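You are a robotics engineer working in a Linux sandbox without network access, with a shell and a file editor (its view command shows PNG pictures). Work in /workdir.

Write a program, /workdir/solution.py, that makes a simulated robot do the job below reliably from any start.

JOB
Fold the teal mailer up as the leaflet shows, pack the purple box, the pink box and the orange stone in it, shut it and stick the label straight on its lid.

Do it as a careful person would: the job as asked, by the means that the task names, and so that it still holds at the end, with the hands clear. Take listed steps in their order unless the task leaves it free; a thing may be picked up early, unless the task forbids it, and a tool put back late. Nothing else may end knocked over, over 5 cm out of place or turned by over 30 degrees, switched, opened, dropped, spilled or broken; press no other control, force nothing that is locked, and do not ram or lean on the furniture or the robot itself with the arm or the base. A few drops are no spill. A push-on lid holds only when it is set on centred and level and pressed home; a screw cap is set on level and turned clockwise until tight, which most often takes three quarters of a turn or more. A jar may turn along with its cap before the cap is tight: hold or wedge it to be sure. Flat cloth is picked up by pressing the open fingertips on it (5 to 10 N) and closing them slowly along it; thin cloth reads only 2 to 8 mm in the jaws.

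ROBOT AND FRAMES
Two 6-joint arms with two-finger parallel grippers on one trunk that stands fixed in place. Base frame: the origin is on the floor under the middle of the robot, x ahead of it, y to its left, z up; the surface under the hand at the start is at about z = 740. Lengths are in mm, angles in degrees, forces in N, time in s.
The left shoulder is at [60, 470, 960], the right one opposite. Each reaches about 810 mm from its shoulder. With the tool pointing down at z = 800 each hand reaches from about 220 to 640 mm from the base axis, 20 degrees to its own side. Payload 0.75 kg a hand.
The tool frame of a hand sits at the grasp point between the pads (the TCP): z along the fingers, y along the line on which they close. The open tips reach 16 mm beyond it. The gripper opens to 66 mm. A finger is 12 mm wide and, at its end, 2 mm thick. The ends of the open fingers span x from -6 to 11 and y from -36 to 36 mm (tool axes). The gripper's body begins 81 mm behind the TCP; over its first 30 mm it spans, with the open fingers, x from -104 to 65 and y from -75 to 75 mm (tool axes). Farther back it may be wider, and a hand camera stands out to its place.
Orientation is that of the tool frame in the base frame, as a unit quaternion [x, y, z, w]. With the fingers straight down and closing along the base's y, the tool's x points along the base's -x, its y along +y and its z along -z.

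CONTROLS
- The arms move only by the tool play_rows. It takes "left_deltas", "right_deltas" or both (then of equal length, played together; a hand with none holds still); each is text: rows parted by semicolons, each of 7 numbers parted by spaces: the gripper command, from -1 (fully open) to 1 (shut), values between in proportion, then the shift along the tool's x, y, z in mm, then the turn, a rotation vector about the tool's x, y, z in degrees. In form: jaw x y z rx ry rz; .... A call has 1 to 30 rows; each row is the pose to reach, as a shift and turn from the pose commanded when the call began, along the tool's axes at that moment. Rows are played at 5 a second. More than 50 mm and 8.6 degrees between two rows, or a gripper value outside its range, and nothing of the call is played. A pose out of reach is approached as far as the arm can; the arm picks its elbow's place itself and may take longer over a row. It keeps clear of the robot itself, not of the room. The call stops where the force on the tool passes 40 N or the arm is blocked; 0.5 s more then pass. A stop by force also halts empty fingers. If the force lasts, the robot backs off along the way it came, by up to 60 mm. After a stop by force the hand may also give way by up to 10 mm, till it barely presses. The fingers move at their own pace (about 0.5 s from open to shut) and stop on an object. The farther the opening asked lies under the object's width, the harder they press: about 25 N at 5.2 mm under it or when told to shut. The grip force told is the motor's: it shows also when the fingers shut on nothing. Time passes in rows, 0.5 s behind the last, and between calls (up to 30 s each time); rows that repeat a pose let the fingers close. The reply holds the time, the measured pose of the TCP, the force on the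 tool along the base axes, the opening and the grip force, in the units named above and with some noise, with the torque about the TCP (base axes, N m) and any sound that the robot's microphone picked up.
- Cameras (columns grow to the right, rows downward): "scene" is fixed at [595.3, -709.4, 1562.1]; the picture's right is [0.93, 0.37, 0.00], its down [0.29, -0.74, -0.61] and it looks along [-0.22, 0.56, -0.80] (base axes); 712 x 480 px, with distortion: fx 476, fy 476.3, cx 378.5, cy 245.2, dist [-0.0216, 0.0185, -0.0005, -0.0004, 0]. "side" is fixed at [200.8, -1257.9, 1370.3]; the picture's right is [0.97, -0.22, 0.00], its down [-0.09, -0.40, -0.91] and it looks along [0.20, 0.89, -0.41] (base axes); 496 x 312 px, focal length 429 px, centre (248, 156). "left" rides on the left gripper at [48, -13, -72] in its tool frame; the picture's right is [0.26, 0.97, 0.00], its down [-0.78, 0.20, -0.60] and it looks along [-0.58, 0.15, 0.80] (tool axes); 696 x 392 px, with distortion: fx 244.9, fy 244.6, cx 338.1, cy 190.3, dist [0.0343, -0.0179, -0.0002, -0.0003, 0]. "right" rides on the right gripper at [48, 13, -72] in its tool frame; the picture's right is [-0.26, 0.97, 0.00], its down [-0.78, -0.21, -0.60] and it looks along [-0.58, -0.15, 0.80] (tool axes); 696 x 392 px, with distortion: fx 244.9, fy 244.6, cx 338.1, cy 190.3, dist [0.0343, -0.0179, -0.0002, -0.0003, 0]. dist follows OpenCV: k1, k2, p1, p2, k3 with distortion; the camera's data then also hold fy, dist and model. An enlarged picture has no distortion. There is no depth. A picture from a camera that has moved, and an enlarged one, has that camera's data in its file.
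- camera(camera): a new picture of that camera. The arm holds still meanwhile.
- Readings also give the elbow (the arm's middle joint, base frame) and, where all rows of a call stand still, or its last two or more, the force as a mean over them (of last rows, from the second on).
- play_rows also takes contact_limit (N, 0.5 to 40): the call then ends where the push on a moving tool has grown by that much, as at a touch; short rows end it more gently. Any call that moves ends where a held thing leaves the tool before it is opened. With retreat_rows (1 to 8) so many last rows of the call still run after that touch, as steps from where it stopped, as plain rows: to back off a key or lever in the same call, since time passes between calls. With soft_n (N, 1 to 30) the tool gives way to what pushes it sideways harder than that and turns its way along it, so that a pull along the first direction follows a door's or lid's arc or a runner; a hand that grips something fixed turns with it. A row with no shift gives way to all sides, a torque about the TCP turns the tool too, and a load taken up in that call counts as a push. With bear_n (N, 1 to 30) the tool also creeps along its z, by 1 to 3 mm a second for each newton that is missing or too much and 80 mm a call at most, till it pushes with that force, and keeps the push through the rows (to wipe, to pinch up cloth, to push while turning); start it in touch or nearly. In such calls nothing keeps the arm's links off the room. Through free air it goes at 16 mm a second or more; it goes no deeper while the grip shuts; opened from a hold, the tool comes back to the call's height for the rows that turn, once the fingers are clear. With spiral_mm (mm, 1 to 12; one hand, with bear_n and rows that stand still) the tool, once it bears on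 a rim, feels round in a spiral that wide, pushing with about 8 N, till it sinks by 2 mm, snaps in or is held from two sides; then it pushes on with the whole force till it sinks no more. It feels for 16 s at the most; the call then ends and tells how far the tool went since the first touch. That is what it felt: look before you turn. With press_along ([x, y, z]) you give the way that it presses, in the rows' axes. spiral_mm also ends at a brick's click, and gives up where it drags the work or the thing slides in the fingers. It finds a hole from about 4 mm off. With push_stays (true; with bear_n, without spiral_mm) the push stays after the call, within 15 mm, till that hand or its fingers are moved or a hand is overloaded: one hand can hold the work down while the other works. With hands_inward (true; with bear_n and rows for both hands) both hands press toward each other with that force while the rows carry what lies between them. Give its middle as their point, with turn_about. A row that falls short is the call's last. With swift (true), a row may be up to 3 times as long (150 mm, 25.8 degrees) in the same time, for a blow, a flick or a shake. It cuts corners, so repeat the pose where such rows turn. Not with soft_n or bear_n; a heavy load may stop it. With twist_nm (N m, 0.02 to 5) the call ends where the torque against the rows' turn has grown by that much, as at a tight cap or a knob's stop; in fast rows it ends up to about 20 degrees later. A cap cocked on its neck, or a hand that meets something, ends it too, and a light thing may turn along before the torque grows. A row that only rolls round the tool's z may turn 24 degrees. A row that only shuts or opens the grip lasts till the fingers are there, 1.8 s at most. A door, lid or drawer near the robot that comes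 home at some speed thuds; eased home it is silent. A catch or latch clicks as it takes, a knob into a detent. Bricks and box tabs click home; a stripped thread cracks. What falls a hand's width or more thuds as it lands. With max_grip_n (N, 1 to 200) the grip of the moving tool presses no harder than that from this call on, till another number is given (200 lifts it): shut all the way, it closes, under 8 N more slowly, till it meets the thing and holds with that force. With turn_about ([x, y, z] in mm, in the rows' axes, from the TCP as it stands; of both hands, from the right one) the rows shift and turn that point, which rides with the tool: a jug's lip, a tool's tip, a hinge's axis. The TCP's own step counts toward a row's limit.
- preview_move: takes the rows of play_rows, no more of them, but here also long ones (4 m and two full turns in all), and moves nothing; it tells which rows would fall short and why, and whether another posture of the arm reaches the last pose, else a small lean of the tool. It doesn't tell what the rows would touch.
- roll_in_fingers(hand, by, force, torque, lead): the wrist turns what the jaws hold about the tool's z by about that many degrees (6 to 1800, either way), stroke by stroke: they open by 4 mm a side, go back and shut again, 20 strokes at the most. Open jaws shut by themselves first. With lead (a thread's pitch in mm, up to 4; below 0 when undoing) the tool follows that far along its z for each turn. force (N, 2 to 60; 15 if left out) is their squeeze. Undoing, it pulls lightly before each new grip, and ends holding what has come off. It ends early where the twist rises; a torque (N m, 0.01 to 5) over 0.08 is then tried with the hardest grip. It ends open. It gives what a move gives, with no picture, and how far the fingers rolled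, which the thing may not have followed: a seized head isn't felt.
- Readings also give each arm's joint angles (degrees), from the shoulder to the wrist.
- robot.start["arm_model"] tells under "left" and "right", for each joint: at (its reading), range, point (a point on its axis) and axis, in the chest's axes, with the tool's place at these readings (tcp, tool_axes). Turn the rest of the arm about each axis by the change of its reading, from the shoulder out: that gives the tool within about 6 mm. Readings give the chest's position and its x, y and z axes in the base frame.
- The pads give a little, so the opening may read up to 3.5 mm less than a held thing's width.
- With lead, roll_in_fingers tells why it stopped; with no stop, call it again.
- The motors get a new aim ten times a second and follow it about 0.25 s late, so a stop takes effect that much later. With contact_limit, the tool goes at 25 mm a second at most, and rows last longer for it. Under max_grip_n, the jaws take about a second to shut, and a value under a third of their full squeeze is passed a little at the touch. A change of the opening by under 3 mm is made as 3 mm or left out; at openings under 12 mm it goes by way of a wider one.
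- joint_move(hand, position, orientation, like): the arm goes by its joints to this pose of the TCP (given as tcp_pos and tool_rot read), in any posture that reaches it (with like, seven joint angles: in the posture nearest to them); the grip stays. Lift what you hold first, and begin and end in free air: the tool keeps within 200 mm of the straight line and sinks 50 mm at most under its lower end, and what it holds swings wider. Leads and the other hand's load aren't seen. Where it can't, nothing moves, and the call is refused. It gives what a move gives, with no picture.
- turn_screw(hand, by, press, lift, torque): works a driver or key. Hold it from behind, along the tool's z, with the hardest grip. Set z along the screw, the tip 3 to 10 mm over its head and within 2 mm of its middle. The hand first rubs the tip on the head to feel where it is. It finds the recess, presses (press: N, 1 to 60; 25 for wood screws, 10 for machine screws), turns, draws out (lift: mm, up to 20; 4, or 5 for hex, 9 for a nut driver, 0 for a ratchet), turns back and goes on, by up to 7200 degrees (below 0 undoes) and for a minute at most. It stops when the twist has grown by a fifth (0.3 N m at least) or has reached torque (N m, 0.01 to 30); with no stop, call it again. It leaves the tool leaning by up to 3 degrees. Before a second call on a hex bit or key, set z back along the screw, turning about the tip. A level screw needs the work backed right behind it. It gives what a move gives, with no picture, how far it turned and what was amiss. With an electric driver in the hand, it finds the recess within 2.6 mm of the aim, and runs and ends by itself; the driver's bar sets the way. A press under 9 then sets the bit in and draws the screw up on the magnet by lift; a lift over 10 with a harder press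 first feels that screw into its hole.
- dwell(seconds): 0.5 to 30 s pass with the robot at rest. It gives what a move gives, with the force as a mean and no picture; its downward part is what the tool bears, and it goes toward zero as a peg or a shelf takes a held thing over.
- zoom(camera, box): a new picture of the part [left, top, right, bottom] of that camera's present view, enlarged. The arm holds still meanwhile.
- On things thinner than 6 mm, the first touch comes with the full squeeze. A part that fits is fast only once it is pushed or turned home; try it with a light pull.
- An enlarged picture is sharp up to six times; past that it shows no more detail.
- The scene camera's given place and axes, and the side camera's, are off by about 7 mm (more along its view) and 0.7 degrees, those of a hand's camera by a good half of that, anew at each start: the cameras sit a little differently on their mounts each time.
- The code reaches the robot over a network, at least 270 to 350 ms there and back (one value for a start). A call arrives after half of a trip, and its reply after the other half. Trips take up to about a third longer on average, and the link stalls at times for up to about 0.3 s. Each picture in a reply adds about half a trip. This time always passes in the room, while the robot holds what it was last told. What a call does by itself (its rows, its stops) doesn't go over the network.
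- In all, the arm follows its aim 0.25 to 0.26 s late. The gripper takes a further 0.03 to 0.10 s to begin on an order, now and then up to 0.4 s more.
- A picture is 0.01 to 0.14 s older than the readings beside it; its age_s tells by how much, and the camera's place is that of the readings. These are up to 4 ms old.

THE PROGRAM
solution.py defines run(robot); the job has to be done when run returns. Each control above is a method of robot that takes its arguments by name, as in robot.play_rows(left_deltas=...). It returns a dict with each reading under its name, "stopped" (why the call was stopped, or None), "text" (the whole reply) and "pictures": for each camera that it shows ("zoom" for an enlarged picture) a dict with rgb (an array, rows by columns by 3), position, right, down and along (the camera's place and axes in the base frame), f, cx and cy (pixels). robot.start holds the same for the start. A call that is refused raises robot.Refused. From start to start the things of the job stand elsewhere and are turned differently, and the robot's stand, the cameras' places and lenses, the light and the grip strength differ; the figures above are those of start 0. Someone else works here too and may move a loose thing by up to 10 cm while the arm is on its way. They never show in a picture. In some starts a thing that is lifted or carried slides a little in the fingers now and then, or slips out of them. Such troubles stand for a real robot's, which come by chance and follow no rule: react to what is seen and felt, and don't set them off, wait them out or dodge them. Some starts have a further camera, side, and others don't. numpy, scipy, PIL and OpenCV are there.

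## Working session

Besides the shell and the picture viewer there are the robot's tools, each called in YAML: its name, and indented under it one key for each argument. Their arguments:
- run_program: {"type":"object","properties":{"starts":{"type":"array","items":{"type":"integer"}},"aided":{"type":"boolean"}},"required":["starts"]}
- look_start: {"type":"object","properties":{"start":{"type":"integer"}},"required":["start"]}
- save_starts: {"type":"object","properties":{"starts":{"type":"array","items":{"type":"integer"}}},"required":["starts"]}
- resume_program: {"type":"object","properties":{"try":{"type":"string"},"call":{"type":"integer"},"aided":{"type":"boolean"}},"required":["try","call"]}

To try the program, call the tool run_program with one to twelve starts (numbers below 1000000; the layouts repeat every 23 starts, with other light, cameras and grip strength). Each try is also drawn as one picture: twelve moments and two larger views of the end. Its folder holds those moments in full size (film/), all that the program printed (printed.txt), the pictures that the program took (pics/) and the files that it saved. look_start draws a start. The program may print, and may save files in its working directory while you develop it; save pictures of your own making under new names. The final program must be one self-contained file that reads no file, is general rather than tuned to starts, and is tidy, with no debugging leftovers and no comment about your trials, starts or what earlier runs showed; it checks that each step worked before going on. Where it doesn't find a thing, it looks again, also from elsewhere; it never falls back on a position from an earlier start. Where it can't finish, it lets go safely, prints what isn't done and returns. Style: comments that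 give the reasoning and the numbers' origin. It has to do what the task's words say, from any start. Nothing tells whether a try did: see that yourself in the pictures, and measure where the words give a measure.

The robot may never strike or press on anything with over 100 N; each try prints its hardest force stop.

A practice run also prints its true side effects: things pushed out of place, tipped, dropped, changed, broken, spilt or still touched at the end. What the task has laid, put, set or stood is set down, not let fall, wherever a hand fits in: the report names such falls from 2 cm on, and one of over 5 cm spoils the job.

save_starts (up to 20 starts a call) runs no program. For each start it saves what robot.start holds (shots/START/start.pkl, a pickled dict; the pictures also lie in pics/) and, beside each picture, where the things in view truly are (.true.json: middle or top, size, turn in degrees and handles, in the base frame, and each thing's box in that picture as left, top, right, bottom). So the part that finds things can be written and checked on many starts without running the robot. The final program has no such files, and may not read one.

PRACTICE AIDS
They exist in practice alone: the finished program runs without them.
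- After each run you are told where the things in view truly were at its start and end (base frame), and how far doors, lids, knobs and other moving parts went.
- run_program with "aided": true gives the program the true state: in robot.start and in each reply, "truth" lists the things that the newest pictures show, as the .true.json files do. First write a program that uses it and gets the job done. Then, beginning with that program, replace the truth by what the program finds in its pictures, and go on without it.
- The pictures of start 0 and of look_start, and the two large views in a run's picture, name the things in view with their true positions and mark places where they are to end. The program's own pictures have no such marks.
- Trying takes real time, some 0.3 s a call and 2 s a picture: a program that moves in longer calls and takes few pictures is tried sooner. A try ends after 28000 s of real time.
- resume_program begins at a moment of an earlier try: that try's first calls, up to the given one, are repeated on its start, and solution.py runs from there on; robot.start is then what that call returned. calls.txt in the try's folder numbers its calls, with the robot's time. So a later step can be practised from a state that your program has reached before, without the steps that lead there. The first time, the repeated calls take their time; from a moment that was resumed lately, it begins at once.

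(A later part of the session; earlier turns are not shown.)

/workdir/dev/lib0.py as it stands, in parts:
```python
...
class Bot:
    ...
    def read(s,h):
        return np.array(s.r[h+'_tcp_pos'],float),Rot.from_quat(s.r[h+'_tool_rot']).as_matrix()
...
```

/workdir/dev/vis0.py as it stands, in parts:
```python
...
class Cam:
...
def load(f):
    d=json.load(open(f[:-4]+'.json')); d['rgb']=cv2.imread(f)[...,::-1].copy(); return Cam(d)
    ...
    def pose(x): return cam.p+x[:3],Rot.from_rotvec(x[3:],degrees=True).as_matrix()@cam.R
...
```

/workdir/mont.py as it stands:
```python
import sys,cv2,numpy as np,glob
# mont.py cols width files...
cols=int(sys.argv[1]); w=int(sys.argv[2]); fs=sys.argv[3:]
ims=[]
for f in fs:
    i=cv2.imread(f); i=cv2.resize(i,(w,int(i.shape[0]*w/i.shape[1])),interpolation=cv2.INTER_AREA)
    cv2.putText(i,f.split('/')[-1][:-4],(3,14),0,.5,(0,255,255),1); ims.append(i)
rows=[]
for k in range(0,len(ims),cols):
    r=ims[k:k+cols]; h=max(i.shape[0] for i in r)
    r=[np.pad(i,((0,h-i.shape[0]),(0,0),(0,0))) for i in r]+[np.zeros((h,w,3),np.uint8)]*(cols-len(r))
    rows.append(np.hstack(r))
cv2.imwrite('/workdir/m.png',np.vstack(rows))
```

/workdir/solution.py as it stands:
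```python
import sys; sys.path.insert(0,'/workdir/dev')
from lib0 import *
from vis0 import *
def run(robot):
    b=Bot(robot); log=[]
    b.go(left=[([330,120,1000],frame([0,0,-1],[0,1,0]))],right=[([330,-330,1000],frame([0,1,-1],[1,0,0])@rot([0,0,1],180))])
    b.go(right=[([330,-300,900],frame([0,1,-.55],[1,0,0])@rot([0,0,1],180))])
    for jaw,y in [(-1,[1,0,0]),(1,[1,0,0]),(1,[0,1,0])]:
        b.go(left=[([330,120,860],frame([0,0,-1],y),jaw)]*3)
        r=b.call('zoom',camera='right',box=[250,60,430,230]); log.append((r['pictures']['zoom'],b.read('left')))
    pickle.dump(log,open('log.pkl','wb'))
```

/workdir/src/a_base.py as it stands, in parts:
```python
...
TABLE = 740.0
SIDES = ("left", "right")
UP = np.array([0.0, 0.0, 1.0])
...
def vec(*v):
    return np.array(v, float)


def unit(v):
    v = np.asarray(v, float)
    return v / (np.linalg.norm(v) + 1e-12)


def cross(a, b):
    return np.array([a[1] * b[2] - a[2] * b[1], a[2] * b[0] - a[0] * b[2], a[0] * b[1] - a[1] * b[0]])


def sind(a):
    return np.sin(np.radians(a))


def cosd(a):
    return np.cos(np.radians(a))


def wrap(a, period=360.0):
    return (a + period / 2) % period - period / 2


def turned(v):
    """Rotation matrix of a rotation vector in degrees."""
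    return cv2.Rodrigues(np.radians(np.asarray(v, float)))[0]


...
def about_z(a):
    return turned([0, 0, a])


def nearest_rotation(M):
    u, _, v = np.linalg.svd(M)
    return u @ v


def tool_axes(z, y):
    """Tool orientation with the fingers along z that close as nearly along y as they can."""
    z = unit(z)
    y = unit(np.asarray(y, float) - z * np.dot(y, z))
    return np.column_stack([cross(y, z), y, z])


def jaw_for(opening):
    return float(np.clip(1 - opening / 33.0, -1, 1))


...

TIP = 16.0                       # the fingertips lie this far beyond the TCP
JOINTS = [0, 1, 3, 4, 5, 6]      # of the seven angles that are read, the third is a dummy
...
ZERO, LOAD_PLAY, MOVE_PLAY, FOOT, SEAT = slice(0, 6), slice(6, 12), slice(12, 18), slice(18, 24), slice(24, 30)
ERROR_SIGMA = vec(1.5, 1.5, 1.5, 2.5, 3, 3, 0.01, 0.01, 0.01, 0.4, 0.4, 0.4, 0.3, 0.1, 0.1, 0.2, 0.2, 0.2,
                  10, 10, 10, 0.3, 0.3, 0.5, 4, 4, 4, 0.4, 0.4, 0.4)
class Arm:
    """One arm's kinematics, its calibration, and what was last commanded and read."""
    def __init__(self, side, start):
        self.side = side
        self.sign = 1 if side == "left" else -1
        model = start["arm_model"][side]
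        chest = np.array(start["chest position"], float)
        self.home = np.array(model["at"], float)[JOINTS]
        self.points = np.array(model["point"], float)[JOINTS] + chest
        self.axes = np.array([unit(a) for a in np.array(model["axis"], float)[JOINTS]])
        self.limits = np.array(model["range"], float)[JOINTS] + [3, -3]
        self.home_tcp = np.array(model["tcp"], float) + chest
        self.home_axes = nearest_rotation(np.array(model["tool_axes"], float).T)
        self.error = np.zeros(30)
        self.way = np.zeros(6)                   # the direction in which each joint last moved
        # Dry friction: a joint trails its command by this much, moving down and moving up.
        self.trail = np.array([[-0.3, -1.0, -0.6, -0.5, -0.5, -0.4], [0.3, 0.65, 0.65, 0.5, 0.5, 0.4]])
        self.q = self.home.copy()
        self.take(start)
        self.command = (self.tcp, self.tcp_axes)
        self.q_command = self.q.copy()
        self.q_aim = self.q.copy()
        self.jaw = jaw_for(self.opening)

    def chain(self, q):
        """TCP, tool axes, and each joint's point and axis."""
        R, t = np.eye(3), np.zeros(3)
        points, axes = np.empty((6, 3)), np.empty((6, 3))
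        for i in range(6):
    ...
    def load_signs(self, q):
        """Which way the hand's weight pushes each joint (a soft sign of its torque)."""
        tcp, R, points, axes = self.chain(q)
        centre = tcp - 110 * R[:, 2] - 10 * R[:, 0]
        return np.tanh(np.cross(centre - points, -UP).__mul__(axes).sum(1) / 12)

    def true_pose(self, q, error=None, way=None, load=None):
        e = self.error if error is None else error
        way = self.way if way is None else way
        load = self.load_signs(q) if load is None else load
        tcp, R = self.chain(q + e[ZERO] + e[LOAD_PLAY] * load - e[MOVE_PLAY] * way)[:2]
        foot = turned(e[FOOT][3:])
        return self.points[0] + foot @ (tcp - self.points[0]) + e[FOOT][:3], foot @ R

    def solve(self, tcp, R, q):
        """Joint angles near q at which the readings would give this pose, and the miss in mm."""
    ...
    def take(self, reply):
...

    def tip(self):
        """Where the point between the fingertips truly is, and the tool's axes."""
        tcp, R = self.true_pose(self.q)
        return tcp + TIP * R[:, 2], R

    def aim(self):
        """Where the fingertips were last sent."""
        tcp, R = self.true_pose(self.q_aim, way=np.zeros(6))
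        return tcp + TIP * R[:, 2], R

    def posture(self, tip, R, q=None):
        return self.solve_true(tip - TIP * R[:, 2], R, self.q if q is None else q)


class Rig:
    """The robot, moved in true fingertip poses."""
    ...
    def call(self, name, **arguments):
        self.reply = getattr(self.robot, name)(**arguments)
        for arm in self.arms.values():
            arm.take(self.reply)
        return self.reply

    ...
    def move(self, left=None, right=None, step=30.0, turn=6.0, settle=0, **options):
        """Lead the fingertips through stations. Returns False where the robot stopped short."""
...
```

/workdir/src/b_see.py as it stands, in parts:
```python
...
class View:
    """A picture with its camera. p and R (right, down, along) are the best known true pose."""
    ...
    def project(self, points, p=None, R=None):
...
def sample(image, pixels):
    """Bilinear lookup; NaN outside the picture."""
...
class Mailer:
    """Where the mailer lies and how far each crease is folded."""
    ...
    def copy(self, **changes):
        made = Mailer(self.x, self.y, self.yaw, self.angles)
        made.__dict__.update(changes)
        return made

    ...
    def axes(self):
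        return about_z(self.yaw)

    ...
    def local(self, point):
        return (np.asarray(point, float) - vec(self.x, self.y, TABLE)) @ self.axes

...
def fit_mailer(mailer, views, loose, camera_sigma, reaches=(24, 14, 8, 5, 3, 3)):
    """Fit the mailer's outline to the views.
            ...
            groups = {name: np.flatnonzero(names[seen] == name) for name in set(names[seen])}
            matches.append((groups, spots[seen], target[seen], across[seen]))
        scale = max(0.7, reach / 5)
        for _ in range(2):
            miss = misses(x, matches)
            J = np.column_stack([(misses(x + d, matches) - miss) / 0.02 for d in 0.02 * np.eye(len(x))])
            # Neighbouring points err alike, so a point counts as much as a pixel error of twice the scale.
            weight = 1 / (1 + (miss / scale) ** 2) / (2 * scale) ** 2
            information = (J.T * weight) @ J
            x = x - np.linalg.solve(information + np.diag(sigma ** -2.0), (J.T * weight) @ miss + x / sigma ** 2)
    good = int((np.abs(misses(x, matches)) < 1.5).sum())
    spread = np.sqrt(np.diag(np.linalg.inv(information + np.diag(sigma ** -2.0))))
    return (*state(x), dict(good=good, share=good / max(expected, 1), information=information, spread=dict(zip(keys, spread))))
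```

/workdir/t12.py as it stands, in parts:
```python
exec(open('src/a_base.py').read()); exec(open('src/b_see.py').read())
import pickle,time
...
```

```bash
cd /workdir; python3 - <<'E'
s=open('src/a_base.py').read()
s=s.replace("TIP = 16.0                       # the fingertips lie this far beyond the TCP","TIP = vec(2.3, 0, 16)            # the middle of the fingertips' ends in the tool frame")
s=s.replace("tcp + TIP * R[:, 2], R","tcp + R @ TIP, R").replace("tip - TIP * R[:, 2]","tip - R @ TIP")
s=s.replace('''        for arm in self.arms.values():
            arm.take(self.reply)
''','''        if "left_tcp_pos" in self.reply:
            for arm in self.arms.values():
                arm.take(self.reply)
''')
s=s.replace("np.tanh(np.cross(centre - points, -UP).__mul__(axes).sum(1) / 12)","np.tanh((np.cross(centre - points, -UP) * axes).sum(1) / 12)")
s=s.replace('''        self.jaw = jaw_for(self.opening)
''','''        self.jaw = jaw_for(self.opening)
        self.lens = vec(48.2, -12.8 * self.sign, -72.3)      # the hand camera in the tool frame
        self.lens_axes = nearest_rotation(np.array([[0.2564, -0.7758, -0.5765], [0.9665, 0.2058, 0.153], [0, -0.5965, 0.8026]]))
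        if side == "right":
            self.lens_axes = np.diag([1, -1, 1]) @ self.lens_axes @ np.diag([-1, 1, 1])
''')
s=s.replace('''    def tip(self):''','''    def camera_pose(self, q, error=None, way=None, load=None):
        seat = (self.error if error is None else error)[SEAT]
        tcp, R = self.true_pose(q, error, way, load)
        return tcp + R @ (self.lens + seat[:3]), R @ turned(seat[3:]) @ self.lens_axes

    def tip(self):''')
open('src/a_base.py','w').write(s)
E
cat > src/c_cal.py <<'E'


# ---------------------------------------------------------------- finding the blank, calibrating the arms

def plan_view(view, image, z, cell, x_range=(100, 900), y_range=(-800, 700)):
    """An image laid out on a level plane: rows run along x, columns along y."""
    x, y = np.meshgrid(np.arange(*x_range, cell), np.arange(*y_range, cell), indexing="ij")
    points = np.stack([x, y, np.full(x.shape, z)], -1).astype(float)
    ahead = (points - view.p) @ view.R[:, 2] > 0.45 * np.linalg.norm(points - view.p, axis=-1)
    return sample(image, np.where(ahead[..., None], view.project(points), -99)), points


def find_blank(views):
    """Search every place and turn for the flat blank. Returns it and the share of it that was matched."""
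    cell, half = 5, 60
    evidence = 0
    for view in views:
        teal, points = plan_view(view, view.teal, TABLE + CARD, cell)
        red = plan_view(view, view.red, TABLE + CARD, cell)[0]
        evidence = evidence + np.where(teal > 0.13, 1.0, np.where(red > 75, -1.0, 0.0))
    evidence = np.clip(evidence, -1, 1).astype(np.float32)
    best = (-np.inf, None)
    for yaw in range(0, 360, 4):
        shape = np.zeros((2 * half + 1,) * 2, np.uint8)
        for _, _, _, outline in PANELS.values():
            cv2.fillPoly(shape, [np.round((outline @ about_z(yaw)[:2, :2].T)[:, ::-1] / cell + half).astype(np.int32)], 1)
        template = 2.0 * shape - cv2.dilate(shape, np.ones((9, 9), np.uint8))
        score = cv2.filter2D(evidence, -1, template.astype(np.float32), borderType=cv2.BORDER_CONSTANT)
        at = np.unravel_index(score.argmax(), score.shape)
        if score[at] / shape.sum() > best[0]:
            best = (score[at] / shape.sum(), Mailer(*points[at][:2], wrap(yaw)))
    return best[1], best[0]


def finger_wire(opening):
    """Points on the outline of the last 25 mm of both fingers, as the hand camera sees them, and points just past them."""
    edges = (((12.4, 12.8, -9), (7.2, 2.2, 16), 7), ((7.2, 0, 16), (-2.5, 0, 16), 3), ((-2.5, 0, 16), (-11.1, 2.3, -9), 7))
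    points, beyond = [], []
    for s in (-1, 1):
        for a, b, count in edges:
            a, b = (vec(v[0], s * (v[1] + opening / 2), v[2]) for v in (a, b))
            for f in np.linspace(0.15, 0.85, count) if count > 3 else (0.35, 0.55, 0.75):
                points.append(a + (b - a) * f)
                beyond.append(points[-1] + 0.3 * s * unit(b - a))
    return np.array(points), np.array(beyond)


def camera_seat(arm, views):
    """How far the hand camera sits from its nominal place, from the open fingers' outline in its pictures."""
    view = views[0]
    image = np.mean([v.bright for v in views], 0)       # the fingers stay, the background averages out
    points, beyond = finger_wire(66)

    def pixels(shift):
        return view.project(points - shift, arm.lens, arm.lens_axes)

    along = view.project(beyond, arm.lens, arm.lens_axes) - pixels(0)
    out = np.c_[-along[:, 1], along[:, 0]] / np.linalg.norm(along, axis=1)[:, None]
    grid = np.stack(np.meshgrid(*[np.arange(-13.0, 14)] * 3), -1).reshape(-1, 1, 3)
    tone = np.log(image + 15)
    contrast = np.clip(sample(tone, pixels(grid) + 2 * out) - sample(tone, pixels(grid) - 2 * out), -0.5, 0.7)
    shift = grid[np.argmax(contrast.mean(1) - 2e-4 * (grid[:, 0] ** 2).sum(1)), 0]
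    steps = np.arange(-4, 4.1, 0.25)
    for _ in range(3):
        line = sample(image, pixels(shift)[:, None] + out[:, None] * steps[None, :, None])
        rise = np.maximum(line[:, 8:] - line[:, :-8], 0) ** 4 + 1e-6
        target = pixels(shift) + out * ((rise * steps[4:-4]).sum(1) / rise.sum(1))[:, None]
        shift = least_squares(lambda d: np.r_[((pixels(d) - target) * out).sum(1), 0.05 * d], shift, loss="soft_l1", f_scale=0.4).x
    return shift


class Sighting:
    """A hand camera's pose relative to the mailer, with the arm's readings at that moment."""

    def __init__(self, arm, mailer, pose, information):
        self.side, self.q, self.way, self.load = arm.side, arm.q.copy(), arm.way.copy(), arm.load_signs(arm.q)
        self.p, self.R = mailer.local(pose[0]), mailer.axes.T @ pose[1]
        into = np.kron(np.eye(2), mailer.axes)
        # What the error model leaves unexplained is about 0.7 mm and 0.15 degrees.
        covariance = np.linalg.inv(into.T @ information @ into + 1e-4 * np.eye(6)) + np.diag([0.5] * 3 + [0.02] * 3)
        self.whiten = np.linalg.cholesky(np.linalg.inv(covariance)).T


def calibrate(arms, mailer, sightings, seats):
    """Fit both arms' errors and the mailer's place to the sightings. Returns the mailer and each sighting's misfit."""
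    sigma = {side: ERROR_SIGMA.copy() for side in SIDES}
    prior = {side: np.zeros(30) for side in SIDES}
    for side, seat in seats.items():
        prior[side][SEAT][:3], sigma[side][SEAT][:3] = seat, 0.4

    def misses(side, error, place):
        placed = Mailer(*place)
        out = [(error - prior[side]) / sigma[side]]
        for s in sightings:
            if s.side == side:
                p, R = arms[side].camera_pose(s.q, error, s.way, s.load)
                out.append(s.whiten @ np.r_[placed.local(p) - s.p, np.degrees(cv2.Rodrigues(placed.axes.T @ R @ s.R.T)[0].ravel())])
        return np.concatenate(out)

    x = np.r_[arms["left"].error, arms["right"].error, mailer.x, mailer.y, mailer.yaw]
    for _ in range(4):
        normal, gradient, misfit = np.eye(63) * 1e-4, np.zeros(63), []
        for k, side in enumerate(SIDES):
            columns = np.r_[30 * k:30 * k + 30, 60:63]
            own = x[columns]
            miss = misses(side, own[:30], own[30:])
            J = np.column_stack([(misses(side, (own + d)[:30], (own + d)[30:]) - miss) / 0.01 for d in 0.01 * np.eye(33)])
            size = np.sqrt((miss[30:].reshape(-1, 6) ** 2).mean(1))
            weight = np.r_[np.ones(30), np.repeat(1 / np.maximum(size / 1.5, 1), 6)]
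            normal[np.ix_(columns, columns)] += (J.T * weight) @ J
            gradient[columns] += (J.T * weight) @ miss
            misfit += list(size)
        x = x - np.linalg.solve(normal, gradient)
    arms["left"].error, arms["right"].error = x[:30], x[30:60]
    return mailer.copy(x=x[60], y=x[61], yaw=x[62]), np.array(misfit)


class Eyes(Rig):
    """The robot with its cameras."""

    def __init__(self, robot):
        super().__init__(robot)
        self.fixed = {}          # the fixed cameras' corrected poses
        self.mailer = None

    def look(self, camera, box=None):
        if box is None:
            view = View(self.call("camera", camera=camera)["pictures"][camera])
        else:
            view = View(self.call("zoom", camera=camera, box=[int(v) for v in box])["pictures"]["zoom"])
        if camera in SIDES:
            view.p, view.R = self.arms[camera].camera_pose(self.arms[camera].q)
        elif camera in self.fixed:
            view.p, view.R = self.fixed[camera]
        return view

    def rest(self, side):
        """The hand's station beside the work, high and out of the cameras' way."""
        return vec(300, 400 * self.arms[side].sign, 1000), tool_axes(-UP, vec(0, 1, 0)), -1

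    def sight(self, side, sightings):
        """Take a hand picture of the flat blank and note where it was taken from."""
        arm, view = self.arms[side], self.look(side)
        wide = sum(s.side == side for s in sightings) < 3
        tries = [self.mailer] + ([find_blank([view])[0]] if wide else [])
        fits = [(fit_mailer(m, [view], {}, (12, 4), (40, 28, 20, 14, 8, 5, 3, 3) if wide else (20, 14, 8, 5, 3, 3)), m) for m in tries]
        (_, poses, fit), placed = max(fits, key=lambda f: f[0][2]["good"])
        if fit["good"] >= 60 and fit["share"] > 0.6:
            sightings.append(Sighting(arm, placed, poses[0], fit["information"]))
        return view, fit
E
cat > src/z_dev.py <<'E'

# ---------------------------------------------------------------- development only
import pickle, os, time, traceback
np.set_printoptions(precision=1, suppress=True, linewidth=220)
LOG = open('log.txt', 'a', buffering=1)
def log(*a): print(*a, file=LOG)
_call = Rig.call
def _counted(self, name, **k):
    r = _call(self, name, **k)
    self.n = getattr(self, 'n', 0) + 1
    if r.get('stopped') or 'out of reach' in r['text'] or 'microphone' in r['text'] or 'sound' in r['text']:
        log('  !', self.n, [l for l in r['text'].split('\n') if not l.startswith(('left_', 'right_', 'chest', 't:')) and 'allow a turn' not in l])
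    if 'truth' in r:
        self.truth = getattr(self, 'truth', {})
        for t in r['truth']: self.truth[t['name'].replace('teal mailer ', '')] = dict(t, n=self.n)
    return r
Rig.call = _counted
def save(job, name):
    d = {k: v for k, v in job.__dict__.items() if k not in ('robot', 'reply', 'arms', 'mailer')}
    d['arms'] = {s: a.__dict__ for s, a in job.arms.items()}; d['mailer'] = job.mailer and job.mailer.__dict__
    pickle.dump(d, open(f'ck_{name}.pkl', 'wb')); log('CHECKPOINT', name, 'call', job.n)
def restore(cls, robot, path):
    d = pickle.load(open('/workdir/runs/' + path, 'rb')); job = cls.__new__(cls); job.__dict__.update(d); job.robot = robot; job.reply = robot.start
    job.arms = {}
    for s, a in d['arms'].items():
        job.arms[s] = Arm.__new__(Arm); job.arms[s].__dict__.update(a)
    if d['mailer']: job.mailer = Mailer(0, 0, 0); job.mailer.__dict__.update(d['mailer'])
    return job
def angles(job, tag=''):
    T = job.truth; m = T.get('teal mailer')
    log(job.n, tag, 'T:', m['centre'], m['yaw'], m['tilt'], {k.replace('left ', 'L').replace('right ', 'R').replace(' wall', ''): round(t['now']) for k, t in T.items() if 'now' in t and t['n'] == job.n and abs(t['now']) > 1})
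def snap(job, tag='', side=None, centre=None, size=200):
    if side: v = job.look(side)
    else:
        if not hasattr(job, 'scene0'): w = job.look('scene'); job.scene0 = (w.p, w.R, w.f, w.centre)
        p, R, f, c = job.scene0; q = ((job.mailer.at(0, 20, 40) if centre is None else centre) - p) @ R; u = q[:2] / q[2] * f + c; h = size * f[0] / q[2]
        v = job.look('scene', [max(0, u[0] - h), max(0, u[1] - h * .7), min(712, u[0] + h), min(480, u[1] + h * .7)])
    os.makedirs('s', exist_ok=True); cv2.imwrite(f's/{job.n:04d}_{tag}.png', v.rgb[..., ::-1])
    if hasattr(job, 'truth'): angles(job, tag)
    return v
def state(job, side, tag=''):
    a = job.arms[side]; t, R = a.tip()
    log(job.n, tag, side[0], 'tip', job.mailer.local(t), 'lag', job.mailer.axes.T @ (t - a.aim()[0]), 'F', job.mailer.axes.T @ a.force, 'q', a.q.round(), 'o', a.opening)
E
cat > build.py <<'E'
import sys,glob
src=''.join(open(f).read() for f in sorted(glob.glob('/workdir/src/[a-y]_*.py')))
if len(sys.argv)>1: src+=open('/workdir/src/z_dev.py').read()+'\n'+open(sys.argv[1]).read()
compile(src,'solution.py','exec'); open('/workdir/solution.py','w').write(src)
E
cat > x.py <<'E'
def run(robot):
    J=Eyes(robot)
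    J.move(left=[J.rest('left')],right=[J.rest('right')],step=40,turn=7)
    v=J.look('scene'); J.mailer,sc=find_blank([v]); log(J.mailer.x,J.mailer.y,J.mailer.yaw,sc)
    S=[]; seats={}
    for side in SIDES:
        a=J.arms[side]; s=a.sign; views=[]
        c=J.mailer.at(0,20,0); out=unit(np.r_[(c-a.points[0])[:2],0]); lat=cross(UP,out)*s
        # back from centre, height, lean out, lean across, roll
        for back,h,lo,la,roll in [(90,230,5,0,0),(60,150,15,-20,40),(60,110,35,-25,0),(20,110,35,25,10),(50,120,10,30,-50),(40,100,25,0,-100),(-10,100,15,-30,90),(-20,90,30,10,150),(100,90,0,0,50)]:
            z=unit(-UP+out*np.tan(np.radians(lo))+lat*np.tan(np.radians(la)))
            R=tool_axes(z,cross(UP,out))@turned([0,0,s*roll])
            try: J.move(**{side:[(c-out*back+UP*h,R)]},step=40,turn=7)
            except GiveUp as e: log(e); continue
            t=time.time(); v,fit=J.sight(side,S); views.append(v)
            if len(views)==3: seats[side]=camera_seat(a,views)
            if len(views)<=3: J.mailer,mis=calibrate(J.arms,J.mailer,S,seats)
            log(side,fit['good'],round(fit['share'],2),a.q.round(),a.tip()[0]-a.aim()[0],round(time.time()-t,1))
        seats[side]=camera_seat(a,views)
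        J.mailer,mis=calibrate(J.arms,J.mailer,S,seats)
        log(side,mis,a.error.round(2).tolist(),a.trail.round(2).tolist())
        J.move(**{side:[(c-out*100+UP*200,R),J.rest(side)]},step=40,turn=7)
    log(J.mailer.x,J.mailer.y,J.mailer.yaw)
    snap(J,'cal'); save(J,'cal')
E
python3 build.py x.py
```

```text
(no output)
```

run_program:
  starts: [22]
  aided: true

```text
start 22: the program ran to its end; ended at 67 s after 34 calls; force stops 0; side effects: none; picture: runs/008_start22/film.png
truly, at the start (base frame, mm): teal mailer middle [352.0, -22.0, 741.0], turned -92.0 degrees; purple box middle [481.0, 242.0, 748.0], turned -166.0 degrees; teal mailer inside top [356.0, -22.0, 743.0], turned -92.0 degrees; pink box middle [259.0, -388.0, 748.0], turned -93.0 degrees; orange stone middle [404.0, -512.0, 749.0], turned -100.0 degrees; label middle [342.0, -363.0, 815.0], turned -90.0 degrees; label feeder middle [379.0, -364.0, 777.0], turned -90.0 degrees; teal mailer right inner wall middle [347.0, -209.0, 741.0], turned to 0.0 degrees (shut 90.0, open 0.0); teal mailer front wall middle [271.0, -20.0, 741.0], turned to -0.0 degrees (shut 90.0, open 0.0); teal mailer right wall top middle [348.0, -177.0, 741.0], turned to 0.0 degrees (shut 90.0, open 0.0); teal mailer left front ear middle [275.0, 93.0, 741.0], turned to -0.0 degrees (shut 90.0, open 0.0); teal mailer left outer wall middle [355.0, 100.0, 741.0], turned to -0.0 degrees (shut 90.0, open 0.0); teal mailer right outer wall middle [349.0, -145.0, 741.0], turned to -0.0 degrees (shut 90.0, open 0.0); teal mailer left wall top middle [356.0, 133.0, 741.0], turned to 0.0 degrees (shut 90.0, open 0.0); teal mailer right front ear middle [269.0, -133.0, 741.0], turned to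 -0.0 degrees (shut 90.0, open 0.0); teal mailer back wall middle [434.0, -24.0, 741.0], turned to -0.0 degrees (shut 90.0, open 0.0)
truly, at the end (base frame, mm): teal mailer middle [352.0, -22.0, 741.0], turned -92.0 degrees; purple box middle [481.0, 242.0, 748.0], turned -166.0 degrees; teal mailer inside top [356.0, -22.0, 743.0], turned -92.0 degrees; pink box middle [259.0, -388.0, 748.0], turned -93.0 degrees; orange stone middle [404.0, -512.0, 749.0], turned -100.0 degrees; label middle [342.0, -363.0, 815.0], turned -90.0 degrees; label feeder middle [379.0, -364.0, 777.0], turned -90.0 degrees; teal mailer right inner wall middle [347.0, -209.0, 741.0], turned to 0.0 degrees (shut 90.0, open 0.0); teal mailer right wall top middle [348.0, -177.0, 741.0], turned to 0.0 degrees (shut 90.0, open 0.0); teal mailer left inner wall middle [357.0, 164.0, 741.0], turned to 0.0 degrees (shut 90.0, open 0.0); teal mailer right outer wall middle [349.0, -145.0, 741.0], turned to -0.0 degrees (shut 90.0, open 0.0); teal mailer right front ear middle [269.0, -133.0, 741.0], turned to -0.0 degrees (shut 90.0, open 0.0); teal mailer left wall top middle [356.0, 133.0, 741.0], turned to 0.0 degrees (shut 90.0, open 0.0); teal mailer right back ear middle [429.0, -137.0, 741.0], turned to 0.0 degrees (shut 90.0, open 0.0); mailer leaflet middle [655.0, -336.0, 873.0], turned -91.0 degrees; teal mailer left outer wall middle [355.0, 100.0, 741.0], turned to -0.0 degrees (shut 90.0, open 0.0)
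truly, parts that move: teal mailer right inner wall turns from 90 (shut) to 0 (open) degrees: 0 at the start, 0 to 0 on the way, 0 at the end; teal mailer front wall turns from 90 (shut) to 0 (open) degrees: -0 at the start, -0 to -0 on the way, -0 at the end; teal mailer right wall top turns from 90 (shut) to 0 (open) degrees: 0 at the start, 0 to 0 on the way, 0 at the end; teal mailer left front ear turns from 90 (shut) to 0 (open) degrees: -0 at the start, -0 to -0 on the way, -0 at the end; teal mailer left outer wall turns from 90 (shut) to 0 (open) degrees: -0 at the start, -0 to -0 on the way, -0 at the end; teal mailer right outer wall turns from 90 (shut) to 0 (open) degrees: -0 at the start, -0 to -0 on the way, -0 at the end; teal mailer left wall top turns from 90 (shut) to 0 (open) degrees: 0 at the start, 0 to 0 on the way, 0 at the end; teal mailer right front ear turns from 90 (shut) to 0 (open) degrees: -0 at the start, -0 to -0 on the way, -0 at the end
```

```bash
cd /workdir; cat > L <<'E'
#!/bin/bash
# last run: log + montage of snaps
d=$(ls -d /workdir/runs/* | tail -1); echo $d; cat $d/log.txt | cut -c1-${W:-330}; tail -5 $d/printed.txt
ls $d/s/*.png >/dev/null 2>&1 && python3 /workdir/mont.py ${1:-4} ${2:-400} $d/s/*.png
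E
chmod +x L; ./L
```

```text
/workdir/runs/008_start22
365.0 -25.0 -92.0 1.2665611575853493
left 219 0.97 [57. 26. 67.  1. 82. -0.] [-4.6  0.4 -0. ] 1.4
left 187 0.98 [ 48.  30.  79.  25.  60. -61.] [-0.2 -1.7 -0.4] 1.3
left 177 0.98 [ 46.  27. 101.  54.  33. -59.] [ 0.   1.4 -1.5] 1.2
left 127 0.91 [ 67.  33.  90. -48.  36.  41.] [-1.9  0.2 -0.1] 0.9
left 165 0.94 [ 68.  41.  70. -33.  70.  76.] [ 1.3  1.4 -1.8] 0.8
left 170 0.92 [ 56.  30.  90.   1.  34. 100.] [-0.4  0.8 -2. ] 1.0
the left hand cannot reach [390. -34. 840.]
the left hand cannot reach [396. -42. 830.]
left 189 0.94 [ 57.  35.  80.   0.  65. -50.] [-0.9  0.4 -0.9] 1.0
left [0.9 0.6 0.3 0.8 0.7 0.5 0.5] [-0.0, 0.87, -0.81, -0.68, 0.74, -1.28, 0.0, 0.0, -0.0, 0.03, 0.02, 0.26, 0.04, 0.03, -0.09, -0.17, -0.19, -0.03, -0.0, -0.0, 2.65, -0.04, 0.03, -0.0, -3.97, 5.32, 2.54, 0.44, 0.01, -0.33] [[-0.18, -1.01, -0.66, -0.46, -0.49, -0.37], [0.18, 0.66, 0.63, 0.43, 0.27, 0.21]]
right 230 0.99 [55. 16. 83. -0. 76.  0.] [-1.8  0.1 -3.2] 1.3
right 165 0.99 [ 46.  23.  94.  25.  55. -65.] [ 1.3 -2.1 -3.2] 1.5
right 173 0.95 [ 43.  21. 112.  61.  31. -70.] [ 1.1 -1.5 -1.6] 1.5
right 143 0.92 [ 66.  26. 103. -56.  33.  49.] [ 1.2 -0.6 -0.1] 1.0
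right 173 0.95 [ 68.  32.  85. -35.  65.  80.] [ 0.1 -1.2 -1.7] 0.8
right 183 0.93 [ 55.  23. 103.  -0.  28.  99.] [ 0.7 -2.6 -3.2] 1.1
the right hand cannot reach [378. -18. 840.]
the right hand cannot reach [383. -10. 830.]
right 206 1.0 [ 55.  27.  94.  -1.  59. -51.] [-0.1 -2.4 -1.2] 1.0
right [0.9 0.6 0.3 0.8 0.7 0.5 0.5 0.9 1.  0.6 0.7 0.3 0.8 0.7] [0.15, 0.49, -0.61, -0.45, 0.56, 1.19, 0.0, 0.0, -0.0, -0.09, 0.09, -0.08, -0.03, -0.02, -0.1, -0.09, -0.21, -0.05, -0.26, -3.91, 0.93, 0.08, 0.06, 0.02, 0.74, 4.17, -3.82, -0.84, 0.28, 0.58] [[-0.11, -1.06, -0.52, -0.37, -0.55, -0.52], [0.2, 0.4, 0.63, 0.59, 0.25, 
351.4517310113552 -22.041685409207467 -91.68374617399833
34 cal T: [352.0, -22.0, 741.0] -92.0 0 {}
CHECKPOINT cal call 34
```

```bash
cd /workdir; cat >> src/z_dev.py <<'E'
def H(J, z, y): return J.mailer.axes @ tool_axes(z, y)
def F(J, p, R, which=0, o=0): return (J.mailer.at(*p) - which * o / 2 * R[:, 1], R, jaw_for(o))
E
cat > x.py <<'E'
def run(robot):
    J=restore(Eyes,robot,'008_start22/ck_cal.pkl')
    RH=H(J,[-.5,.3,-1],[-1,0,0])
    J.move(right=[F(J,(60,0,100),RH),F(J,(60,0,15),RH)],settle=1); state(J,'right')
    for z in (6,3,0,-3):
        J.move(right=[F(J,(60,0,z),RH)]); state(J,'right',z)
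    e=42; R=H(J,[cosd(e),0,-sind(e)],[-sind(e),0,-cosd(e)])   # +y finger is the lower one
    J.move(left=[F(J,(-225,0,150),R,1,66),F(J,(-225,0,12),R,1,66)],settle=1); state(J,'left')
    for z in (4,1,-2):
        J.move(left=[F(J,(-225,0,z),R,1,66)]); state(J,'left',z)
    save(J,'a')
    for x in (-218,-213,-208,-203):
        J.move(left=[F(J,(x,0,-1),R,1,66)],step=3,free=False); state(J,'left',x)
        if x in (-213,-203): snap(J,f'x{x}',centre=J.mailer.at(-190,0,10),size=90)
    for x,z in ((-203,8),(-200,20)):
        J.move(left=[F(J,(x,0,z),R,1,66)],step=3,free=False); state(J,'left',x); snap(J,f'up{z}',centre=J.mailer.at(-190,0,10),size=90)
E
python3 build.py x.py
```

```text
(no output)
```

resume_program:
  try: "runs/008_start22"
  call: 34
  aided: true

```text
start 22: the program ran to its end; ended at 96 s after 21 calls; force stops 0; side effects: parcel is still touched; parcel left inner is still touched; picture: runs/009_start22/film.png
truly, at the start (base frame, mm): teal mailer middle [352.0, -22.0, 741.0], turned -92.0 degrees; purple box middle [481.0, 242.0, 748.0], turned -166.0 degrees; teal mailer inside top [356.0, -22.0, 743.0], turned -92.0 degrees; pink box middle [259.0, -388.0, 748.0], turned -93.0 degrees; orange stone middle [404.0, -512.0, 749.0], turned -100.0 degrees; label middle [342.0, -363.0, 815.0], turned -90.0 degrees; label feeder middle [379.0, -364.0, 777.0], turned -90.0 degrees; teal mailer right inner wall middle [347.0, -209.0, 741.0], turned to 0.0 degrees (shut 90.0, open 0.0); teal mailer front wall middle [271.0, -20.0, 741.0], turned to -0.0 degrees (shut 90.0, open 0.0); teal mailer right wall top middle [348.0, -177.0, 741.0], turned to 0.0 degrees (shut 90.0, open 0.0); teal mailer left front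 ear middle [275.0, 93.0, 741.0], turned to -0.0 degrees (shut 90.0, open 0.0); teal mailer left outer wall middle [355.0, 100.0, 741.0], turned to -0.0 degrees (shut 90.0, open 0.0); teal mailer right outer wall middle [349.0, -145.0, 741.0], turned to -0.0 degrees (shut 90.0, open 0.0); teal mailer left wall top middle [356.0, 133.0, 741.0], turned to 0.0 degrees (shut 90.0, open 0.0); teal mailer right front ear middle [269.0, -133.0, 741.0], turned to -0.0 degrees (shut 90.0, open 0.0); teal mailer back wall middle [434.0, -24.0, 741.0], turned to -0.0 degrees (shut 90.0, open 0.0)
truly, at the end (base frame, mm): teal mailer middle [359.0, -21.0, 741.0], turned -93.0 degrees; purple box middle [481.0, 242.0, 748.0], turned -166.0 degrees; teal mailer inside top [363.0, -21.0, 743.0], turned -93.0 degrees; pink box middle [259.0, -388.0, 748.0], turned -93.0 degrees; orange stone middle [404.0, -512.0, 749.0], turned -100.0 degrees; label middle [342.0, -363.0, 815.0], turned -90.0 degrees; teal mailer left inner wall middle [367.0, 164.0, 751.0], turned to 8.5 degrees (shut 90.0, open 0.0); teal mailer right outer wall middle [353.0, -144.0, 741.0], turned to 0.0 degrees (shut 90.0, open 0.0); teal mailer left wall top middle [366.0, 134.0, 742.0], turned to 8.1 degrees (shut 90.0, open 0.0); teal mailer right wall top middle [352.0, -176.0, 742.0], turned to 0.0 degrees (shut 90.0, open 0.0); teal mailer left outer wall middle [364.0, 101.0, 741.0], turned to -0.0 degrees (shut 90.0, open 0.0); teal mailer right back ear middle [434.0, -138.0, 742.0], turned to 0.0 degrees (shut 90.0, open 0.0); teal mailer right front ear middle [274.0, -130.0, 742.0], turned to 0.0 degrees (shut 90.0, open 0.0); teal mailer back wall middle [440.0, -25.0, 742.0], turned to 0.0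 degrees (shut 90.0, open 0.0); teal mailer front wall middle [277.0, -18.0, 742.0], turned to 0.0 degrees (shut 90.0, open 0.0); teal mailer right inner wall middle [350.0, -208.0, 742.0], turned to 0.0 degrees (shut 90.0, open 0.0)
truly, parts that move: teal mailer right inner wall turns from 90 (shut) to 0 (open) degrees: 0 at the start, 0 to 0 on the way, 0 at the end; teal mailer front wall turns from 90 (shut) to 0 (open) degrees: -0 at the start, -0 to -0 on the way, 0 at the end; teal mailer right wall top turns from 90 (shut) to 0 (open) degrees: 0 at the start, 0 to 0 on the way, 0 at the end; teal mailer left front ear turns from 90 (shut) to 0 (open) degrees: -0 at the start, -0 to -0 on the way, -0 at the end; teal mailer left outer wall turns from 90 (shut) to 0 (open) degrees: -0 at the start, -0 to 1.1 on the way, -0 at the end; teal mailer right outer wall turns from 90 (shut) to 0 (open) degrees: -0 at the start, -0 to -0 on the way, 0 at the end; teal mailer left wall top turns from 90 (shut) to 0 (open) degrees: 0 at the start, 0 to 8.1 on the way, 8.1 at the end; teal mailer right front ear turns from 90 (shut) to 0 (open) degrees: -0 at the start, -0 to -0 on the way, 0 at the end
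```

```bash
cd /workdir; ./L
```

```text
/workdir/runs/009_start22
36  r tip [60.2  2.  13. ] lag [ 0.2  2.  -2. ] F [-3.   2.6 -3.3] q [ 52.  31. 114.  23.   5.  28.] o 0.0
37 6 r tip [58.8  2.4  6.8] lag [-1.2  2.4  0.8] F [ 2.2 -2.1  2.4] q [ 52.  32. 113.  31.   4.  19.] o 0.0
38 3 r tip [57.7  3.3  6.4] lag [-2.3  3.3  3.4] F [ 3.  -3.7  7.7] q [ 52.  32. 113.  31.   4.  18.] o 0.0
39 0 r tip [56.2  4.7  6.5] lag [-3.8  4.7  6.4] F [ 7.2 -4.8 13.7] q [ 52.  33. 113.  35.   4.  15.] o 0.0
40 -3 r tip [54.7  5.6  6.2] lag [-5.3  5.6  9.2] F [ 6.  -4.1 12.9] q [ 52.  33. 113.  36.   3.  14.] o 0.0
42  l tip [-201.    -0.9   36.7] lag [ 1.9 -0.9  0.2] F [ 1.6  3.9 -3. ] q [ 24.  30. 125.  88.  43. -54.] o 66.0
43 4 l tip [-200.6    1.8   28.3] lag [ 2.3  1.8 -0.2] F [-1.5 -2.9  1.6] q [ 24.  31. 125.  90.  43. -55.] o 66.0
44 1 l tip [-200.5    1.7   26.3] lag [2.5 1.8 0.8] F [-4.  -4.3  6.3] q [ 24.  32. 124.  90.  43. -56.] o 65.8
45 -2 l tip [-200.5    1.9   26.3] lag [2.5 1.9 3.8] F [-6.4 -8.6 13.2] q [ 24.  32. 124.  90.  43. -56.] o 65.0
CHECKPOINT a call 45
46 -218 l tip [-199.9    7.3   26. ] lag [-4.   7.3  2.5] F [-8.1 -5.8  9.8] q [ 24.  32. 124.  91.  43. -56.] o 65.6
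47 -213 l tip [-199.1   11.    26. ] lag [-8.1 11.1  2.5] F [-10.6  -4.4  12.1] q [ 24.  32. 123.  91.  42. -55.] o 65.8
48 x-213 T: [357.0, -19.0, 741.0] -92.0 0 {}
49 -208 l tip [-198.5   12.2   25.9] lag [-12.6  12.3   2.4] F [-17.   -9.8  16.2] q [ 24.  32. 123.  91.  42. -55.] o 65.8
50 -203 l tip [-196.6   14.9   25.9] lag [-15.7  14.9   2.4] F [-20.   -8.6  18.6] q [ 24.  32. 123.  92.  42. -54.] o 65.8
51 x-203 T: [358.0, -21.0, 741.0] -93.0 0 {}
52 -203 l tip [-196.5   13.3   29.2] lag [-15.5  13.3  -3.3] F [-7.9  5.6 -4.1] q [ 24.  31. 123.  90.  41. -53.] o 66.0
53 up8 T: [359.0, -21.0, 741.0] -93.0 0 {'Lwall top': 1, 'Louter': 1}
54 -200 l tip [-194.6   12.8   41.5] lag [-16.6  12.8  -3. ] F [-8.7  3.3 -2.4] q [ 25.  29. 123.  88.  41. -50.] o 66.0
55 up20 T: [359.0, -21.0, 741.0] -93.0 0 {'Linner': 8, 'Lwall top': 8}
```

View /workdir/m.png

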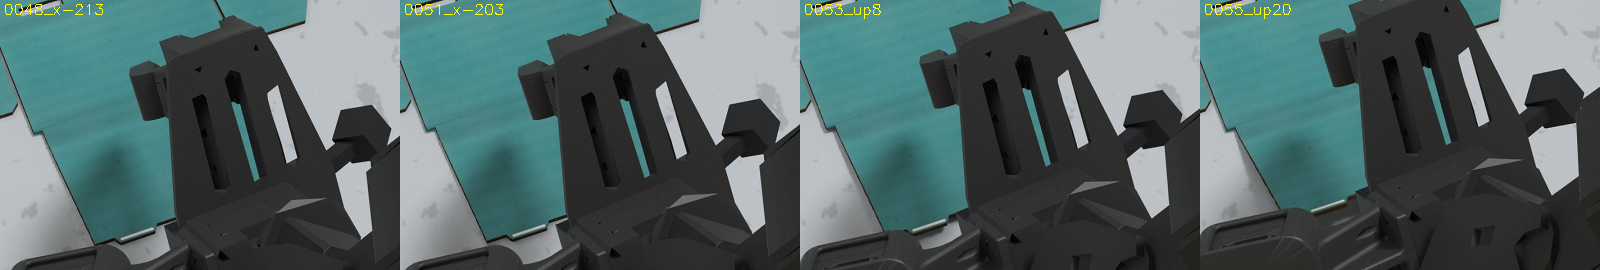

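```bash
cd /workdir; cat > t13.py <<'E'
for f in 'a_base b_see c_cal'.split(): exec(open(f'src/{f}.py').read())
import pickle
ims=[]
for s in (0,22,14,4,19,13):
    v=View(pickle.load(open(f'shots/{s}/start.pkl','rb'))['pictures']['scene']); print(v.p)
    im=np.nan_to_num(plan_view(v,v.rgb,833,2.5,(-100,400),(-700,700))[0]); im=(255*(im/255.)**.6).astype('u1')[::-1,::-1,::-1].copy()
    for x in range(0,400,50): cv2.line(im,(0,int((400-x)/2.5)),(560,int((400-x)/2.5)),(0,0,255) if x%100==0 else (0,160,0),1)
    ims.append(im)
cv2.imwrite('m.png',np.vstack([np.hstack(ims[i*2:i*2+2]) for i in range(3)]))
E
python3 t13.py
```

```text
[ 595.3 -709.4 1562.1]
[ 578.6  533.  1460.4]
[ 444.7  550.4 1630.2]
[-194.2  414.  1474.5]
[-243.8  603.5 1399.4]
[-570.2 -927.6 2009.4]
```

View /workdir/m.png

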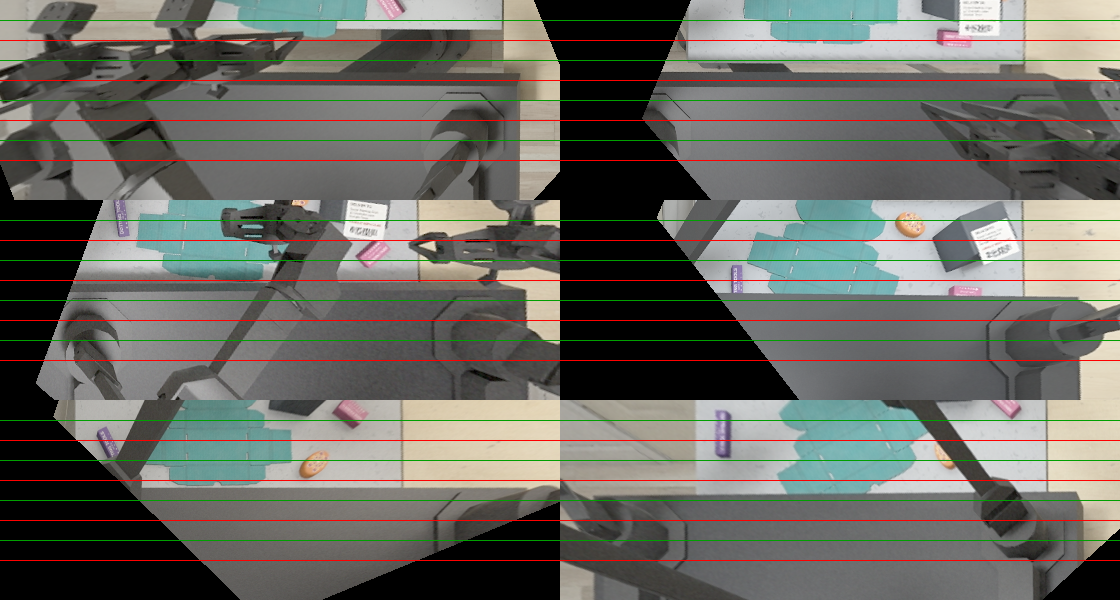

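```bash
cd /workdir; cat > x.py <<'E'
def run(robot):
    J=restore(Eyes,robot,'008_start22/ck_cal.pkl')
    RH=H(J,[-.5,0,-1],[0,1,0])
    if (J.mailer.axes.T@RH)[0,0]>0: RH=RH@about_z(180)
    RH=H(J,[-.45,0.1,-1],[-1,0,0])
    J.move(right=[F(J,(45,-75,100),RH),F(J,(45,-75,15),RH)],settle=1)
    J.move(right=[F(J,(45,-75,0),RH)],free=False); state(J,'right')
    R=H(J,[sind(25),0,-cosd(25)],[-1,0,0])
    J.move(left=[F(J,(-150,-76,120),R),F(J,(-150,-76,12),R)],settle=1); state(J,'left')
    J.move(left=[F(J,(-150,-76,1),R)],free=False); state(J,'left')
    J.move(left=[F(J,(-138,-76,1),R)],step=4,free=False); state(J,'left')
    def arc(a,b,r): return [F(J,(-90-r*cosd(t),-76,1.5+r*sind(t)),R) for t in np.linspace(a,b,int(abs(b-a)/8)+2)]
    c=J.mailer.at(-90,-70,20)
    for a,b in ((0,20),(20,40),(40,60)):
        J.move(left=arc(a,b,48),free=False); state(J,'left',b); snap(J,f'arc{b}',centre=c,size=100)
    J.move(left=[F(J,(-160,-76,60),R),F(J,(-160,-76,15),R)]); snap(J,'rel60',centre=c,size=100)
    for peak in (90,120,150):
        J.move(left=[F(J,(-145,-76,8),R)]+arc(20,peak,40),free=False); state(J,'left',peak); snap(J,f'pk{peak}',centre=c,size=100)
        J.move(left=arc(peak,70,40)+[F(J,(-160,-76,25),R)]); snap(J,f'rel{peak}',centre=c,size=100)
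    J.call('dwell',seconds=25); snap(J,'later',centre=c,size=100)
E
python3 build.py x.py
```

```text
(no output)
```

resume_program:
  try: "runs/008_start22"
  call: 34
  aided: true

```text
start 22: the program ran to its end; ended at 141 s after 29 calls; force stops 0; side effects: parcel front is still touched; picture: runs/010_start22/film.png
truly, at the start (base frame, mm): teal mailer middle [352.0, -22.0, 741.0], turned -92.0 degrees; purple box middle [481.0, 242.0, 748.0], turned -166.0 degrees; teal mailer inside top [356.0, -22.0, 743.0], turned -92.0 degrees; pink box middle [259.0, -388.0, 748.0], turned -93.0 degrees; orange stone middle [404.0, -512.0, 749.0], turned -100.0 degrees; label middle [342.0, -363.0, 815.0], turned -90.0 degrees; label feeder middle [379.0, -364.0, 777.0], turned -90.0 degrees; teal mailer right inner wall middle [347.0, -209.0, 741.0], turned to 0.0 degrees (shut 90.0, open 0.0); teal mailer front wall middle [271.0, -20.0, 741.0], turned to -0.0 degrees (shut 90.0, open 0.0); teal mailer right wall top middle [348.0, -177.0, 741.0], turned to 0.0 degrees (shut 90.0, open 0.0); teal mailer left front ear middle [275.0, 93.0, 741.0], turned to -0.0 degrees (shut 90.0, open 0.0); teal mailer left outer wall middle [355.0, 100.0, 741.0], turned to -0.0 degrees (shut 90.0, open 0.0); teal mailer right outer wall middle [349.0, -145.0, 741.0], turned to -0.0 degrees (shut 90.0, open 0.0); teal mailer left wall top middle [356.0, 133.0, 741.0], turned to 0.0 degrees (shut 90.0, open 0.0); teal mailer right front ear middle [269.0, -133.0, 741.0], turned to -0.0 degrees (shut 90.0, open 0.0); teal mailer back wall middle [434.0, -24.0, 741.0], turned to -0.0 degrees (shut 90.0, open 0.0)
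truly, at the end (base frame, mm): teal mailer middle [358.0, -22.0, 742.0], turned -94.0 degrees; purple box middle [481.0, 242.0, 748.0], turned -166.0 degrees; teal mailer inside top [362.0, -23.0, 743.0], turned -94.0 degrees; pink box middle [259.0, -388.0, 748.0], turned -93.0 degrees; orange stone middle [404.0, -512.0, 749.0], turned -100.0 degrees; label middle [342.0, -363.0, 815.0], turned -90.0 degrees; teal mailer front wall middle [277.0, -17.0, 741.0], turned to -0.0 degrees (shut 90.0, open 0.0); teal mailer right front ear middle [271.0, -130.0, 742.0], turned to 0.0 degrees (shut 90.0, open 0.0); teal mailer left front ear middle [284.0, 75.0, 764.0], turned to 83.1 degrees (shut 90.0, open 0.0); teal mailer left wall top middle [368.0, 132.0, 742.0], turned to 0.0 degrees (shut 90.0, open 0.0); teal mailer left inner wall middle [370.0, 164.0, 742.0], turned to -0.0 degrees (shut 90.0, open 0.0); teal mailer left outer wall middle [366.0, 100.0, 742.0], turned to -0.0 degrees (shut 90.0, open 0.0); teal mailer right outer wall middle [350.0, -145.0, 742.0], turned to 0.0 degrees (shut 90.0, open 0.0); teal mailer right wall top middle [348.0, -177.0, 742.0], turned to -0.0 degrees (shut 90.0, open 0.0); teal mailer right inner wall middle [346.0, -209.0, 742.0], turned to -0.0 degrees (shut 90.0, open 0.0); teal mailer back wall middle [440.0, -28.0, 742.0], turned to -0.0 degrees (shut 90.0, open 0.0)
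truly, parts that move: teal mailer right inner wall turns from 90 (shut) to 0 (open) degrees: 0 at the start, 0 to 0 on the way, -0 at the end; teal mailer front wall turns from 90 (shut) to 0 (open) degrees: -0 at the start, -0 to -0 on the way, -0 at the end; teal mailer right wall top turns from 90 (shut) to 0 (open) degrees: 0 at the start, 0 to 0 on the way, -0 at the end; teal mailer left front ear turns from 90 (shut) to 0 (open) degrees: -0 at the start, -0 to 155.2 on the way, 83.1 at the end; teal mailer left outer wall turns from 90 (shut) to 0 (open) degrees: -0 at the start, -0 to -0 on the way, -0 at the end; teal mailer right outer wall turns from 90 (shut) to 0 (open) degrees: -0 at the start, -0 to -0 on the way, 0 at the end; teal mailer left wall top turns from 90 (shut) to 0 (open) degrees: 0 at the start, 0 to 0 on the way, 0 at the end; teal mailer right front ear turns from 90 (shut) to 0 (open) degrees: -0 at the start, -0 to -0 on the way, 0 at the end
```

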